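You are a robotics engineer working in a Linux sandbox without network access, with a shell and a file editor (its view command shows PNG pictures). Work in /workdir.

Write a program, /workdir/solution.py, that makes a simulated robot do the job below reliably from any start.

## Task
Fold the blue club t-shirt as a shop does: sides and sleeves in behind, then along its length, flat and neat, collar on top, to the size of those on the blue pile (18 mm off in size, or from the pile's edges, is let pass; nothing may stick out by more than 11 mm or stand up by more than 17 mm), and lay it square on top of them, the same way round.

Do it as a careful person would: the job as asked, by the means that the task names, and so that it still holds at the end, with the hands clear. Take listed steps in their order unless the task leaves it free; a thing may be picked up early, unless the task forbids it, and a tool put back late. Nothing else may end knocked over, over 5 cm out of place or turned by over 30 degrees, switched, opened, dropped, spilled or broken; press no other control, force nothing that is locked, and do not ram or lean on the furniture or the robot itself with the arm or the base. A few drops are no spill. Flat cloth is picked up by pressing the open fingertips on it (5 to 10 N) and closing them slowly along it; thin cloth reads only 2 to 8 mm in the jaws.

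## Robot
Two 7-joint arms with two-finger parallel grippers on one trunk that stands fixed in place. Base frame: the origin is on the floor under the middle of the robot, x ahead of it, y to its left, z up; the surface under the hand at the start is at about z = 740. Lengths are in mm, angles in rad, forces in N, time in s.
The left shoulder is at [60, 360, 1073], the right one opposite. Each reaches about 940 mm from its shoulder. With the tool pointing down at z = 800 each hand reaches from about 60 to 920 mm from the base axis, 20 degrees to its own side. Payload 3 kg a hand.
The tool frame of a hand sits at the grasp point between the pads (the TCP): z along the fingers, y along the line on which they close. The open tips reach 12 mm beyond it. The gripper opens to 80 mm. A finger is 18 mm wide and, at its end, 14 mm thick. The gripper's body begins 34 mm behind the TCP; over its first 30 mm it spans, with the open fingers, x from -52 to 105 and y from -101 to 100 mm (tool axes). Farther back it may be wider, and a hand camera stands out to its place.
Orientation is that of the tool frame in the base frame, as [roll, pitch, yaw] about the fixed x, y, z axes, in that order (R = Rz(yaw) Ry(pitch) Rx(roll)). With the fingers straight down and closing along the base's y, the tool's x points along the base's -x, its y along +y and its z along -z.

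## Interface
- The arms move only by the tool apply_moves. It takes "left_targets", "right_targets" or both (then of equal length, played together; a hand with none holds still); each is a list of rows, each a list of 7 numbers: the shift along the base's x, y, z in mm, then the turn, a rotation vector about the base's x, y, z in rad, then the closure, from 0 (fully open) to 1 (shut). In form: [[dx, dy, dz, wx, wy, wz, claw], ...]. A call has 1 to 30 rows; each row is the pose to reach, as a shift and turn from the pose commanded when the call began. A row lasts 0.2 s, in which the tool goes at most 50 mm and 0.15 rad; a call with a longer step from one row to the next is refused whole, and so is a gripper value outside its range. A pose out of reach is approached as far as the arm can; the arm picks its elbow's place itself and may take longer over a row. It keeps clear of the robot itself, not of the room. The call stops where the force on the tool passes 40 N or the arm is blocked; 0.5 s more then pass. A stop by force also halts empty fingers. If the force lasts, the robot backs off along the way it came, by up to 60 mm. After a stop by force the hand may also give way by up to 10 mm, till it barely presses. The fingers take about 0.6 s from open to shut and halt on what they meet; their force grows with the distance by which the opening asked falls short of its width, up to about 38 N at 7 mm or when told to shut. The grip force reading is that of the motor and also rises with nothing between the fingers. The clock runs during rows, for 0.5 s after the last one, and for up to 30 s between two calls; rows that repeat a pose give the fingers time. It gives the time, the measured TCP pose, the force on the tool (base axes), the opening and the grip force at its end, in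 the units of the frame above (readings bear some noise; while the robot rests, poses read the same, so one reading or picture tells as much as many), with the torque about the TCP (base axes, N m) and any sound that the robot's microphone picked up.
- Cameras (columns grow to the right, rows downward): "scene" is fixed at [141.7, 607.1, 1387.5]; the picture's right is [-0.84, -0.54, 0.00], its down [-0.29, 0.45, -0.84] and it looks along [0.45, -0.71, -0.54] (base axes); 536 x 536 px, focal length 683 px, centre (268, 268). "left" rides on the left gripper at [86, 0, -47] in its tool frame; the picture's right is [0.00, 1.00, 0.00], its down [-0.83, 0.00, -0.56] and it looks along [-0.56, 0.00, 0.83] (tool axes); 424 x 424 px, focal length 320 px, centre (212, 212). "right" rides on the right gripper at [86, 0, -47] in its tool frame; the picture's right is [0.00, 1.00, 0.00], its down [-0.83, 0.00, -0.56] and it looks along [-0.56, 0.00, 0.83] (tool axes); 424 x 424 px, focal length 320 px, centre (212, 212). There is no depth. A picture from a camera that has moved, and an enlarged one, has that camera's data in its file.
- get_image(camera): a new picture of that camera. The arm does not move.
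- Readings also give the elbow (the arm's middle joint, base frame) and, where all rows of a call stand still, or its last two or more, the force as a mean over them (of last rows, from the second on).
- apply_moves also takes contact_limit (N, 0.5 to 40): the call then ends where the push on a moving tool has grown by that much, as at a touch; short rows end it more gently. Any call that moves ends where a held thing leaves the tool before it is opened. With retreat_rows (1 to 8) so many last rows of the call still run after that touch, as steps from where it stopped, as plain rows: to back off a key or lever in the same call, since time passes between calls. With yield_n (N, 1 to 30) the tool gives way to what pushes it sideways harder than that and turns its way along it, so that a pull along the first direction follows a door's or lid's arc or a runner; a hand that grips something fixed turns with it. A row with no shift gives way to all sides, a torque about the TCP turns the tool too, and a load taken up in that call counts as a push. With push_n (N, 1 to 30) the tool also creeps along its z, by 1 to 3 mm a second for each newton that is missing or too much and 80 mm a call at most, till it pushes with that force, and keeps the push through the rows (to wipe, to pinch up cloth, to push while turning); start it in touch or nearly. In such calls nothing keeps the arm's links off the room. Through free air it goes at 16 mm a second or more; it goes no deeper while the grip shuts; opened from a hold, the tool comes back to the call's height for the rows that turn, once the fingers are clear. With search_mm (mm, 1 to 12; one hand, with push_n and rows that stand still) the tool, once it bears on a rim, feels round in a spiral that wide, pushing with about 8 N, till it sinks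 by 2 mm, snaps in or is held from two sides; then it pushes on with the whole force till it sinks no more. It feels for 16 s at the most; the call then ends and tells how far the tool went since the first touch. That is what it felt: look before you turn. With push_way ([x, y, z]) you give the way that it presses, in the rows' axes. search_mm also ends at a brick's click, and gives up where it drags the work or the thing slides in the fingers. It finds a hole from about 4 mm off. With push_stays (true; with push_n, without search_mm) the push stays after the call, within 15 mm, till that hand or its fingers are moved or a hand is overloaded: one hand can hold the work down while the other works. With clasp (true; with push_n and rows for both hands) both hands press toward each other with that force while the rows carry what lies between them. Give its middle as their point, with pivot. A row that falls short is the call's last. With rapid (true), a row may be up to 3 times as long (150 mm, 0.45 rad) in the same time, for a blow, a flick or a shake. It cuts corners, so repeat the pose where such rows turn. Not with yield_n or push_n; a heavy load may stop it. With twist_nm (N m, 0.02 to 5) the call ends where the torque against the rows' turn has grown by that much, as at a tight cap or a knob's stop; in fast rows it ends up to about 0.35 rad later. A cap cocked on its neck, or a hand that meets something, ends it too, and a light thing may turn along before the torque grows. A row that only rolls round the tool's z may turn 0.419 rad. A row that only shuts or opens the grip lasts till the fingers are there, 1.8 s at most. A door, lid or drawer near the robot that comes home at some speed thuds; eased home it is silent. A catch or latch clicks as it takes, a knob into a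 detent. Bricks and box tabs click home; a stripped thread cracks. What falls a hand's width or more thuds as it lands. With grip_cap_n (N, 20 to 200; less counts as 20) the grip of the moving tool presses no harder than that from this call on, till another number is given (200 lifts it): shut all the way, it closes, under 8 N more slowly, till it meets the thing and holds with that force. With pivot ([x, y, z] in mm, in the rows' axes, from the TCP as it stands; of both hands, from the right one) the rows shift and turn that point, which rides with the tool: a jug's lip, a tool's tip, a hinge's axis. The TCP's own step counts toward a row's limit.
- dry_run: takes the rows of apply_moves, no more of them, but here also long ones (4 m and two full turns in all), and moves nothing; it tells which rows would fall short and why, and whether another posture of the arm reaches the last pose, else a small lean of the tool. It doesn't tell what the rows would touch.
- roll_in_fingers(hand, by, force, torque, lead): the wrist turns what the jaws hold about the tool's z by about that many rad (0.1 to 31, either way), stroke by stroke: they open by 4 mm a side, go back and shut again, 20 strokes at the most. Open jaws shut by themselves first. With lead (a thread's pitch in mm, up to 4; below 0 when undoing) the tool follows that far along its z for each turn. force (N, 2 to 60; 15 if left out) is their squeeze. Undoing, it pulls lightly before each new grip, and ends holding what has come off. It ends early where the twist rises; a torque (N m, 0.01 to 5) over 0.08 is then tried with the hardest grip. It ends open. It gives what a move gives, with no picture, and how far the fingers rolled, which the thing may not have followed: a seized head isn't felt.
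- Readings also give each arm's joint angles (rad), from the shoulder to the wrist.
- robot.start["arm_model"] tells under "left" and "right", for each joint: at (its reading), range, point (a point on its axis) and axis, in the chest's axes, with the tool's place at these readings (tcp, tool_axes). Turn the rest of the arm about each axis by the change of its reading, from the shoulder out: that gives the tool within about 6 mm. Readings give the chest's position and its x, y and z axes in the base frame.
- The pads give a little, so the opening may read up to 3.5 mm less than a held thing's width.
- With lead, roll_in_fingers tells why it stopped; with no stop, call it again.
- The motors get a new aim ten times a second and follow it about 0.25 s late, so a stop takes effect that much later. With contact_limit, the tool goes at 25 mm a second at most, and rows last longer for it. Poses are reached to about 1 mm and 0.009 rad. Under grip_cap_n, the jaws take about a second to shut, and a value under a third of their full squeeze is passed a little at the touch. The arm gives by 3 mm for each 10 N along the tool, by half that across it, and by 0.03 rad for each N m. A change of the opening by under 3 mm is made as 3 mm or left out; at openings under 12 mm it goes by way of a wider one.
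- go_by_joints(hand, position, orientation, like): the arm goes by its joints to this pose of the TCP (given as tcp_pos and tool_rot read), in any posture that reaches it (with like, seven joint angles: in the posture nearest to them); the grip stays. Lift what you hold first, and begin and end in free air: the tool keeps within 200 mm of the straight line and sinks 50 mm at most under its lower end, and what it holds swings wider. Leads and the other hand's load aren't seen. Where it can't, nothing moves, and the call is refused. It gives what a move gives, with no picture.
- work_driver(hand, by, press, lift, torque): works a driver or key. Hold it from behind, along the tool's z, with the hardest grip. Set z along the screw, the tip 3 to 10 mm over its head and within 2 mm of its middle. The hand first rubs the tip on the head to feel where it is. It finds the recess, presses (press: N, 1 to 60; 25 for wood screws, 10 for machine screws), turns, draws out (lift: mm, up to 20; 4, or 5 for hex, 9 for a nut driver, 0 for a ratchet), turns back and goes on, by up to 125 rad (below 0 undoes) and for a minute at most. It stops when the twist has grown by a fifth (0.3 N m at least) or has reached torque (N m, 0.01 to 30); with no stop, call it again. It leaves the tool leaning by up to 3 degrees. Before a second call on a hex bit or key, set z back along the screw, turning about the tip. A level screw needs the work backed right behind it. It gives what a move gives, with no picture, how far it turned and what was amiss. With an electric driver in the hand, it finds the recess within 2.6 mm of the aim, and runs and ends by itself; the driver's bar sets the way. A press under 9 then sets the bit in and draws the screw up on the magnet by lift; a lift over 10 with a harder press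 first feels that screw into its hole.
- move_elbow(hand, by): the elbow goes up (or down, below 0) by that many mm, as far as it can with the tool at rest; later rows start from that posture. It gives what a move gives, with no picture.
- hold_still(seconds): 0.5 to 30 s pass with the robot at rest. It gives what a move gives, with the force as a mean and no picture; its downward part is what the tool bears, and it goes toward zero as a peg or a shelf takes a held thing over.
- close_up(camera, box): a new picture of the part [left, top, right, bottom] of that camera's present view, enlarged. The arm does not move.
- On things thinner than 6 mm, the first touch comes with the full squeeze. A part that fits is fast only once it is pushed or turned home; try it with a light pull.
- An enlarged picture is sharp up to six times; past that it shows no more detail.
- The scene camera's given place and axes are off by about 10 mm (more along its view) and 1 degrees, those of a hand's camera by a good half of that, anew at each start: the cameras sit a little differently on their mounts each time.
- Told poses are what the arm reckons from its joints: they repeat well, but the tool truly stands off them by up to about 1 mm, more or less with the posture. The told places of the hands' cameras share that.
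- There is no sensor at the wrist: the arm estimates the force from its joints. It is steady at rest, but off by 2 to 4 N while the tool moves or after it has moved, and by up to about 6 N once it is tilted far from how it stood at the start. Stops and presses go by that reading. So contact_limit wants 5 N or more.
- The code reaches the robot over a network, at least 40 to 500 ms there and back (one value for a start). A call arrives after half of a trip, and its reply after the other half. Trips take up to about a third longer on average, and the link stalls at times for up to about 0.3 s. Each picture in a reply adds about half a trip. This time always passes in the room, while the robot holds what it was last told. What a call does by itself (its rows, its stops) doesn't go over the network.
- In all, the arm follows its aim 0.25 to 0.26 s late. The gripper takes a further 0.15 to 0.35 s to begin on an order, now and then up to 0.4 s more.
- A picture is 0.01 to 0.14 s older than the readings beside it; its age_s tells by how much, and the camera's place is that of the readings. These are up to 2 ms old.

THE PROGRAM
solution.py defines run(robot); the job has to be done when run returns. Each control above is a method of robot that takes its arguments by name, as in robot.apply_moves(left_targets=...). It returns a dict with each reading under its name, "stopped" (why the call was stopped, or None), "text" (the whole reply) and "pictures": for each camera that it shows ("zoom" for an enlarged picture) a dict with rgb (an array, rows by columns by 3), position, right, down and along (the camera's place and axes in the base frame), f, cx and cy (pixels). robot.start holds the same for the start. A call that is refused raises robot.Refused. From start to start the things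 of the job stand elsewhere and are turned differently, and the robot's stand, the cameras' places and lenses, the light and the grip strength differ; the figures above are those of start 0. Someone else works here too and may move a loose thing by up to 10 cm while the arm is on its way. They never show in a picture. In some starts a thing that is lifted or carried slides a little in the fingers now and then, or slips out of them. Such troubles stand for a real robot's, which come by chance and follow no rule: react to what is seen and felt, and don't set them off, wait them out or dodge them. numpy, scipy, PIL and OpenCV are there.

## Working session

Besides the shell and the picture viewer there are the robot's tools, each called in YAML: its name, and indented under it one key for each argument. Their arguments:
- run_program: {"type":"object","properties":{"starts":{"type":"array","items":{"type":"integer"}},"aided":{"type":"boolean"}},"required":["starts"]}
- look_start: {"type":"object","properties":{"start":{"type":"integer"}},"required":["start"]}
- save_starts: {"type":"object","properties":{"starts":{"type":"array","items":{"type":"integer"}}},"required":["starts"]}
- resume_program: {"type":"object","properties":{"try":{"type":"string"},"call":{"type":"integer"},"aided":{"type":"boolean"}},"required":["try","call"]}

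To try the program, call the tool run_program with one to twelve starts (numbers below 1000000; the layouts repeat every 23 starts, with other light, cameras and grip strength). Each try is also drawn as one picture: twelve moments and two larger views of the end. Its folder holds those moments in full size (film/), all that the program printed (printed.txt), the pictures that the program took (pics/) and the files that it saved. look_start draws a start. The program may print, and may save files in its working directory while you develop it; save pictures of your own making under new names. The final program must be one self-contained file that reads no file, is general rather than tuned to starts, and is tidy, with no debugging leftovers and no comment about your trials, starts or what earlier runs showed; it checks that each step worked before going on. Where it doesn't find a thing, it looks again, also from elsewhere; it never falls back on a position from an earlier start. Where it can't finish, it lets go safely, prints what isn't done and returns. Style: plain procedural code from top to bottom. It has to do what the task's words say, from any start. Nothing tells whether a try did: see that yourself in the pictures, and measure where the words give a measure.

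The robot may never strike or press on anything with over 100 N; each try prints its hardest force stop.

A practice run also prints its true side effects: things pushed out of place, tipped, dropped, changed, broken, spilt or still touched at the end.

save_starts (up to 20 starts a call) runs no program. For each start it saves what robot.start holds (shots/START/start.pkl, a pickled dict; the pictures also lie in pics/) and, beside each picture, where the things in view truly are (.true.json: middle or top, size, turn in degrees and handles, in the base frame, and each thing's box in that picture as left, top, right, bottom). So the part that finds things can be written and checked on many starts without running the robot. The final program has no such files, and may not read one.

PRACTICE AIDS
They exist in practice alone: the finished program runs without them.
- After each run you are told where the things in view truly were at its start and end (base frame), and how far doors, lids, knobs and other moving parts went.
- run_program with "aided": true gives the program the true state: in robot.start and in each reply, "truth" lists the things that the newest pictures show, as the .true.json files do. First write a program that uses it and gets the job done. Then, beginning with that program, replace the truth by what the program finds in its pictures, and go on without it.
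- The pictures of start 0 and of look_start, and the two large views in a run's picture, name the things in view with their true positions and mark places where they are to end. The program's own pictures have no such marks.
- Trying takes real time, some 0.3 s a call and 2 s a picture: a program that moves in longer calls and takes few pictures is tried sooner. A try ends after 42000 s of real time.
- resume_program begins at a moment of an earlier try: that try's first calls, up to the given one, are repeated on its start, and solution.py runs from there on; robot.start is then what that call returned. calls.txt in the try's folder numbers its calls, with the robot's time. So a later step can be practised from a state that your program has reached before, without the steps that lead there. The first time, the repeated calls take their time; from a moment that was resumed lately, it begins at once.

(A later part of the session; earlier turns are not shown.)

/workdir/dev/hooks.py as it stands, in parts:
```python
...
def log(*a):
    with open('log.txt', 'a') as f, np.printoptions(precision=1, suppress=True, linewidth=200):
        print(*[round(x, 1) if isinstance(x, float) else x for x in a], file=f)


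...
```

View /tmp/m.png

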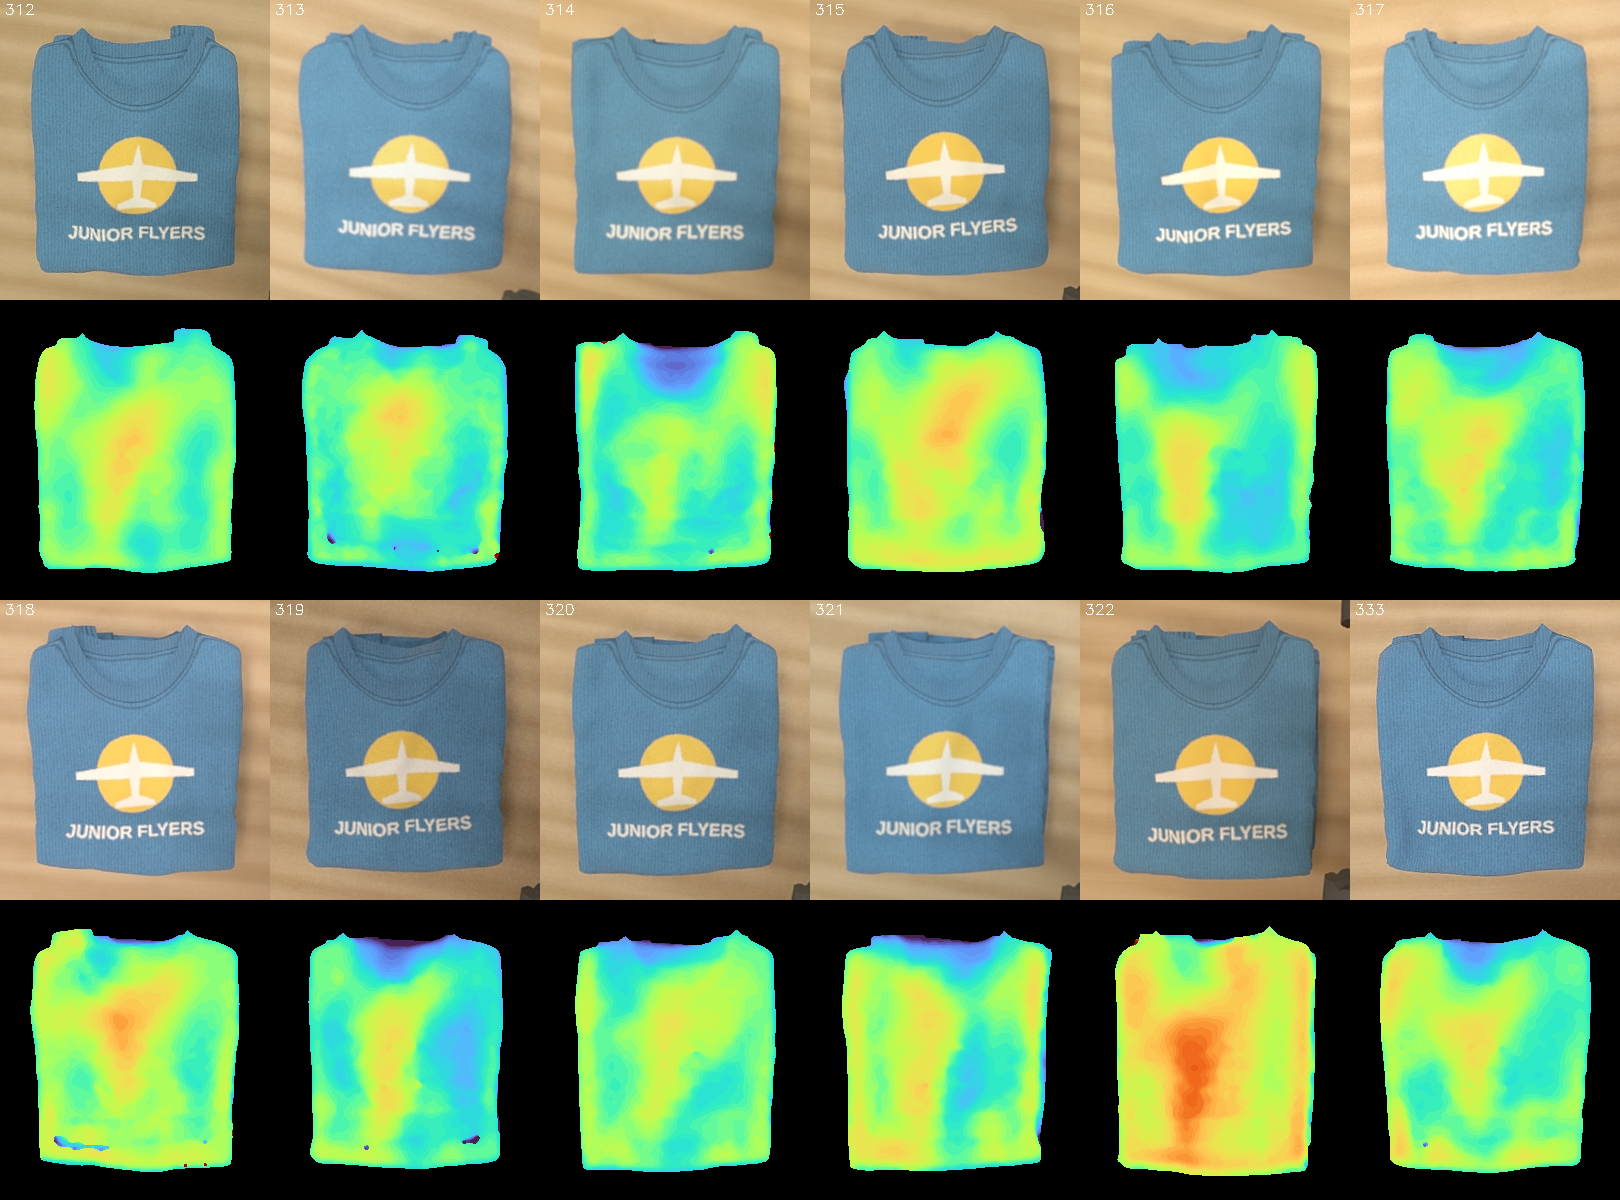

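```bash
cd /workdir/runs; for s in 312 313 316 314; do echo == $s; sed -n '/   edges/,$p' 021_start$s/log.txt | cut -c1-150; done; tail -25 021_start313/calls.txt; grep -c REFUSED 020_*/log.txt
```

```text
== 312
   edges -13.6 6.0 4.9 9.3 [([571, -128, 771], 7.0), ([582, -125, 750], 8.0)]
   near right 359 [1.  1.4 2.  5. ]
[down] t=234.0 real=3294 R[552, 8, 756, 102] w79.5/0.1 Fz2.3 top 812.0 c [557, -133, 794] neck [676, -126, 797] [[677, -66, 793], [700, -165, 793], [5
   !! REFUSED
[shoved] t=250.4 real=3877 R[619, -342, 756, 101] w79.5/0.1 Fz1.8 top 812.0 c [620, -461, 794] neck [739, -455, 797] [[740, -395, 793], [763, -493, 79
   wanted [ 645.9 -512.2] 8.7
[pile] t=256.6 real=3896  top 812.0 c [620, -461, 794] neck [739, -455, 797] [[740, -395, 793], [763, -493, 793], [651, -404, 797], [663, -442, 788]]
pile [ 632.2 -462.9] 6.4 206.3 254.8 [([634, -456, 771], 7.0), ([645, -453, 750], 7.0)]
   near right 366 [1.6 1.6 2.5 5.5]
[down] t=265.8 real=3921 R[616, -325, 756, 101] w79.5/0.1 Fz3.1 top 812.0 c [620, -461, 794] neck [739, -455, 797] [[740, -395, 793], [763, -493, 793]
[shoved] t=269.9 real=4005 R[630, -404, 756, 101] w79.5/0.0 Fz1.7 top 812.0 c [632, -520, 794] neck [750, -514, 797] [[753, -454, 793], [774, -553, 79
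   wanted [ 641.8 -512.9] 6.4
[pile] t=275.9 real=4023  top 812.0 c [632, -520, 794] neck [750, -514, 797] [[753, -454, 793], [774, -553, 793], [663, -463, 797], [675, -501, 788]]
pile [ 643.8 -522.1] 6.0 206.4 254.8 [([645, -515, 771], 7.0), ([657, -512, 750], 6.0)]
== 313
   edges -14.1 5.0 6.6 10.0 [([651, -125, 771], 14.0), ([663, -122, 750], 13.0)]
   near right 391 [0.5 1.1 1.8 2.5]
[down] t=252.0 real=3460 R[633, 10, 756, 108] w79.9/0.0 Fz0.3 top 814.0 c [638, -132, 794] neck [755, -117, 796] [[753, -61, 793], [780, -157, 792], [
   !! REFUSED
[shoved] t=268.6 real=4031 R[714, -328, 757, 85] w79.9/0.0 Fz-2.4 top 814.0 c [671, -443, 794] neck [786, -470, 797] [[804, -417, 793], [795, -516, 79
   wanted [ 678.5 -451.5] -10.5
[pile] t=275.4 real=4046  top 814.0 c [671, -443, 794] neck [786, -470, 797] [[804, -417, 793], [795, -516, 792], [716, -397, 799], [728, -445, 799]]
pile [ 679.8 -446.1] -6.8 209.0 251.7 [([686, -439, 771], -7.0), ([694, -453, 750], -10.0)]
== 316
   edges -13.9 4.7 10.2 4.7 [([643, -125, 771], 12.0), ([654, -123, 750], 11.0)]
   near right 357 [1.  1.4 2.8 5. ]
[down] t=228.1 real=3245 R[629, 12, 756, 107] w80.0/0.1 Fz1.2 top 814.0 c [631, -130, 794] neck [745, -110, 798] [[745, -67, 790], [767, -143, 794], [
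   !! REFUSED
[shoved] t=243.2 real=3827 R[700, -303, 756, 84] w80.0/0.1 Fz-0.4 top 814.0 c [655, -415, 794] neck [769, -436, 798] [[785, -395, 790], [778, -474, 79
   wanted [ 664.6 -411.9] -10.0
[pile] t=249.2 real=3842  top 814.0 c [655, -415, 794] neck [769, -436, 798] [[785, -395, 790], [778, -474, 794], [711, -370, 796], [699, -392, 789]]
pile [ 663.8 -417.1] -10.8 205.7 254.4 [([668, -413, 771], -8.0), ([676, -428, 750], -10.0)]
== 314
   edges -14.4 4.6 7.4 10.6 [([642, -127, 771], 10.0), ([653, -124, 750], 10.0)]
   near right 389 [2.5 2.9 3.5 4.5]
[down] t=252.7 real=3080 R[625, 8, 757, 105] w80.0/0.0 Fz1.3 top 813.0 c [626, -132, 793] neck [743, -115, 789] [[741, -54, 796], [770, -167, 795], [6
   !! REFUSED
[shoved] t=269.7 real=3667 R[695, -344, 756, 89] w80.0/0.1 Fz0.6 top 813.0 c [664, -461, 793] neck [781, -473, 789] [[794, -413, 796], [795, -530, 795
   wanted [ 674.4 -494.2] -6.4
[pile] t=276.7 real=3685  top 813.0 c [664, -461, 793] neck [781, -473, 789] [[794, -413, 796], [795, -530, 795], [698, -405, 795], [704, -450, 786]]
pile [ 672.5 -465.6] -1.9 206.1 250.0 [([680, -459, 771], -4.0), ([688, -468, 750], -5.0)]
   near right 342 [3.5 3.8 4.7 9.5]
[down] t=287.4 real=3710 R[678, -327, 757, 93] w80.0/0.1 Fz1.4 top 813.0 c [664, -461, 793] neck [781, -473, 789] [[794, -413, 796], [795, -530, 795],
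[shoved] t=291.1 real=3787 R[678, -386, 756, 92] w80.0/0.0 Fz1.1 top 813.0 c [668, -498, 793] neck [786, -503, 789] [[795, -443, 796], [803, -559, 795
   wanted [ 673.8 -494.3] -1.9
[pile] t=297.9 real=3805  top 813.0 c [668, -498, 793] neck [786, -503, 789] [[795, -443, 796], [803, -559, 795], [699, -440, 795], [707, -485, 786]]
pile [ 677.6 -501.5] 1.2 206.2 250.4 [([684, -494, 771], 0.0), ([692, -501, 750], -2.0)]
100 226.9 s apply_moves
101 232.1 s go_by_joints
102 233.6 s apply_moves
103 233.9 s get_image
104 235.2 s go_by_joints
105 235.4 s get_image
106 236.6 s go_by_joints
107 236.9 s get_image
108 238.3 s go_by_joints
109 238.6 s get_image
110 240.1 s go_by_joints
111 240.3 s get_image
112 241.7 s go_by_joints
113 242.0 s get_image
114 246.2 s go_by_joints
115 246.5 s get_image
116 247.9 s apply_moves
117 250.5 s apply_moves
118 252.0 s apply_moves
119 268.6 s hold_still
120 269.7 s apply_moves
121 271.2 s apply_moves
122 275.4 s go_by_joints
123 275.6 s get_image
124 278.8 s go_by_joints
020_start0/log.txt:0
020_start1/log.txt:0
020_start10/log.txt:0
020_start14/log.txt:0
020_start15/log.txt:0
020_start18/log.txt:0
020_start19/log.txt:0
020_start2/log.txt:0
020_start3/log.txt:0
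020_start5/log.txt:0
020_start6/log.txt:0
020_start7/log.txt:0
```

```bash
cd /workdir/runs; for d in 021_*; do python3 - $d <<'E'
import sys,re
L=[(m.group(1),float(m.group(2)),int(m.group(3))) for m in (re.match(r'\[(\w+)\] t=(\S+) real=(\d+)',l) for l in open(sys.argv[1]+'/log.txt')) if m]
print(sys.argv[1][-3:],' '.join(f"{b[0][:4]}:{b[1]-a[1]:.0f}/{b[2]-a[2]}" for a,b in zip(L,L[1:]) if b[2]-a[2]>140))
E
done; cat 021_start313/printed.txt; sed -n 68,98p 021_start313/calls.txt | tr '\n' ';'; nproc; uptime
```

```text
312 pinc:33/429 laid:4/168 pinc:30/299 pinc:21/451 hang:9/455 laid:5/285 pres:9/184 shov:16/583
313 pinc:33/201 top:3/160 laid:4/166 rele:8/263 pinc:33/323 top:4/150 pinc:22/260 hang:10/523 laid:6/319 rele:9/416 pres:11/178 shov:17/571
314 pinc:39/434 top:4/175 pinc:29/175 top:4/141 pinc:22/221 hang:9/374 laid:5/242 rele:8/399 pres:10/198 shov:17/587
315 pinc:38/421 pinc:31/309 pinc:23/374 hang:10/400 laid:5/265 rele:7/370 pres:9/175 shov:14/552
316 pinc:34/432 laid:4/165 pinc:30/314 top:4/151 pinc:22/457 hang:9/434 laid:5/290 rele:3/148 pres:10/189 shov:15/582
317 pinc:36/255 top:4/163 pinc:32/170 laid:4/222 rele:4/166 pinc:23/229 hang:10/401 laid:5/239 rele:4/176 pres:10/215 shov:18/592
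318 pinc:39/434 laid:4/142 pinc:34/313 top:5/183 pinc:25/407 hang:10/445 laid:5/254 rele:3/157 pres:10/184 shov:12/458
319 pinc:36/421 top:4/153 laid:4/158 pinc:31/300 pinc:19/207 hang:9/467 laid:4/257 rele:8/426 pres:10/181 shov:15/548
320 pinc:37/292 top:3/164 laid:5/195 rele:8/231 pinc:29/217 top:4/153 pinc:24/461 hang:9/468 laid:5/266 rele:3/162 pres:10/190 shov:17/584
321 pinc:40/446 top:3/229 laid:4/141 pinc:33/348 top:4/150 pinc:25/438 hang:9/446 laid:6/284 rele:3/154 pres:10/194 shov:18/586
322 pinc:40/466 top:4/145 laid:4/142 pinc:32/333 top:4/242 pinc:23/495 hang:9/458 laid:5/259 rele:8/354 pres:11/230 shov:13/366
333 pinc:36/418 laid:4/159 rele:7/175 pinc:31/334 top:4/243 laid:3/142 pinc:23/443 rele:4/185 pinc:19/291 hang:9/346 laid:5/199 rele:3/147 pres:10/175 shov:17/355
68 139.0 s apply_moves;69 140.5 s apply_moves;70 155.8 s apply_moves;71 156.8 s apply_moves;72 158.4 s apply_moves;73 160.3 s go_by_joints;74 160.6 s get_image;75 163.7 s go_by_joints;76 165.9 s go_by_joints;77 166.2 s get_image;78 168.8 s go_by_joints;79 170.3 s apply_moves;80 175.3 s go_by_joints;81 176.8 s apply_moves;82 180.0 s apply_moves;83 180.2 s get_image;84 180.7 s get_image;85 182.9 s apply_moves;86 184.8 s apply_moves;87 187.7 s apply_moves;88 188.7 s apply_moves;89 195.7 s apply_moves;90 197.4 s hold_still;91 197.7 s get_image;92 202.9 s apply_moves;93 209.7 s apply_moves;94 212.0 s apply_moves;95 213.9 s apply_moves;96 215.6 s apply_moves;97 221.4 s apply_moves;98 222.6 s apply_moves;2
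 17:01:11 up 12:34,  0 users,  load average: 0.23, 0.12, 0.03
```

```bash
cd /workdir/dev; cat bal.py; python bal.py 21; cat sheet.py | head -60
```

```text
import sys,re,ast,numpy as np
sys.path.insert(0,'/workdir/dev')
from sheet import runs
for n in map(int,sys.argv[1:]):
  for d in runs(n):
    try: L=open(d+'/log.txt').read().split('\n')
    except: continue
    V=ast.literal_eval(L[0])
    for tag in ('bundle','placed'):
        i=[k for k,l in enumerate(L) if l.startswith('['+tag)]
        if not i: continue
        l=L[i[0]]; r=[float(x) for x in re.findall(r'-?\d+\.?\d*',L[i[0]+1])]
        yaw=np.radians(r[2]); u=np.array([np.cos(yaw),np.sin(yaw)]); v=np.array([-u[1],u[0]])
        neck=np.array(ast.literal_eval(re.search(r'neck (\[.*?\])',l)[1])[:2]); C=np.array(ast.literal_eval(re.search(r'(\[\[.*\]\])',l)[1]))[:,:2]
        c=np.array(r[:2]); sp=c-r[4]/2*u
        pin=[x for x in L[:i[0]] if x.startswith('[laid')][-1]
        print(d[-11:],{k:V.get(k) for k in('W','s','lam','lopen','cr','drape','slide','tilt','wait')}.values().__repr__()[12:-1],'len',r[4],'wid',r[3],'max',max(a+b for a,b in zip(r[5:14],r[14:23])),'tip',round((neck-sp)@u+13),'hem',((C[:2]-sp)@u).round(),'b',round(((C[:2]-neck)@u).mean()-13),'v neck/hem',round((neck-c)@v),((C[:2]-c)@v).round(),re.findall(r' w([\d.]+)/',pin))
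        break
21_start312 [None, None, None, None, None, None, None, None, None] len 255.1 wid 206.8 max 212.0 tip 248 hem [243. 255.] b 1 v neck/hem -3 [ 56. -45.] ['7.8', '6.2']
21_start313 [None, None, None, None, None, None, None, None, None] len 252.7 wid 209.5 max 215.0 tip 248 hem [247. 249.] b 0 v neck/hem -12 [ 43. -57.] ['5.1', '6.2']
21_start314 [None, None, None, None, None, None, None, None, None] len 251.9 wid 207.1 max 211.0 tip 247 hem [245. 250.] b 0 v neck/hem -4 [ 57. -60.] ['6.1', '7.0']
21_start315 [None, None, None, None, None, None, None, None, None] len 252.7 wid 208.1 max 211.0 tip 248 hem [243. 230.] b -12 v neck/hem 6 [ 32. -23.] ['7.3', '7.3']
21_start316 [None, None, None, None, None, None, None, None, None] len 254.6 wid 206.0 max 212.0 tip 247 hem [241. 251.] b -1 v neck/hem 2 [ 44. -34.] ['6.4', '7.2']
21_start317 [None, None, None, None, None, None, None, None, None] len 252.3 wid 205.8 max 208.0 tip 247 hem [247. 233.] b -7 v neck/hem 5 [ 64. -28.] ['7.2', '6.6']
21_start318 [None, None, None, None, None, None, None, None, None] len 253.8 wid 211.2 max 219.0 tip 251 hem [252. 230.] b -10 v neck/hem 5 [ 51. -26.] ['5.7', '7.0']
21_start319 [None, None, None, None, None, None, None, None, None] len 247.1 wid 200.0 max 204.0 tip 245 hem [239. 224.] b -13 v neck/hem 9 [ 41. -22.] ['6.4', '6.4']
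21_start320 [None, None, None, None, None, None, None, None, None] len 254.5 wid 206.0 max 209.0 tip 250 hem [228. 248.] b -12 v neck/hem -2 [ 39. -41.] ['7.1', '7.4']
21_start321 [None, None, None, None, None, None, None, None, None] len 250.4 wid 209.6 max 216.0 tip 249 hem [225. 241.] b -16 v neck/hem 1 [ 43. -72.] ['8.0', '7.0']
21_start322 [None, None, None, None, None, None, None, None, None] len 261.1 wid 206.6 max 210.0 tip 253 hem [249. 237.] b -10 v neck/hem 2 [ 33. -39.] ['6.1', '7.2']
21_start333 [None, None, None, None, None, None, None, None, None] len 255.3 wid 214.2 max 220.0 tip 252 hem [246. 234.] b -11 v neck/hem 0 [ 69. -34.] ['5.7', '5.7']
import sys, glob, pickle, numpy as np, cv2
from PIL import Image
from scipy.spatial.transform import Rotation as Rot
def load(p): return pickle.load(open(p,'rb'))
def topview(pic,c,yaw,z,half=(170,150),res=1.0):
    e=pic.get('err',np.zeros(6)); told=np.column_stack([pic['right'],pic['down'],pic['along']])
    place,frame=pic['position']+told@e[3:],told@Rot.from_rotvec(e[:3]).as_matrix()
    a=np.radians(yaw); u=np.array([np.cos(a),np.sin(a)]); v=np.array([-u[1],u[0]])
    U,W=np.meshgrid(np.arange(half[0],-half[0],-res),np.arange(half[1],-half[1],-res),indexing='ij')
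    xy=np.array(c)+U[...,None]*u+W[...,None]*v
    p=(np.dstack([xy,np.full(U.shape,z)])-place)@frame
    px=(p[...,:2]/np.maximum(p[...,2:],1)*pic['f']+[pic['cx']-.5,pic['cy']-.5]).astype('f4')
    return cv2.remap(pic['rgb'],px[...,0],px[...,1],cv2.INTER_CUBIC)
def tile(ims,cols,out='/tmp/m.png'):
    o=[]
    h=max(i.shape[0] for i,_ in ims); w=max(i.shape[1] for i,_ in ims)
    for im,t in ims:
        b=np.zeros((h,w,3),'u1'); b[:im.shape[0],:im.shape[1]]=np.clip(255*(im/255.)**0.75,0,255)
        cv2.putText(b,t,(4,14),0,0.5,(255,255,255),1); o.append(b)
    while len(o)%cols: o.append(np.zeros_like(o[0]))
    Image.fromarray(np.vstack([np.hstack(o[i:i+cols]) for i in range(0,len(o),cols)])).save(out)
def name(p): return '/'.join(p.split('/')[-2:])[:-4].replace('start','')
def raw(paths,cols=4,px=400,crop=None):
    ims=[]
    for p in paths:
        im=load(p)['rgb'] if p.endswith('pkl') else np.array(Image.open(p).convert('RGB'))
        if crop: im=im[crop[1]:crop[3],crop[0]:crop[2]]
        ims.append((cv2.resize(im,(px,int(px*im.shape[0]/im.shape[1])),interpolation=cv2.INTER_AREA if px<im.shape[1] else cv2.INTER_CUBIC),name(p)))
    tile(ims,cols)
def runs(n): return sorted(glob.glob(f'/workdir/runs/{n:03d}_start*'),key=lambda d:int(d.split('start')[-1]))
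def files(d,pat): return sorted(glob.glob(f'{d}/*_{pat}.pkl'))
def before(d,pat,k=1):
    al=files(d,'*'); f=files(d,pat)
    return al[al.index(f[0])-k] if f else None
```

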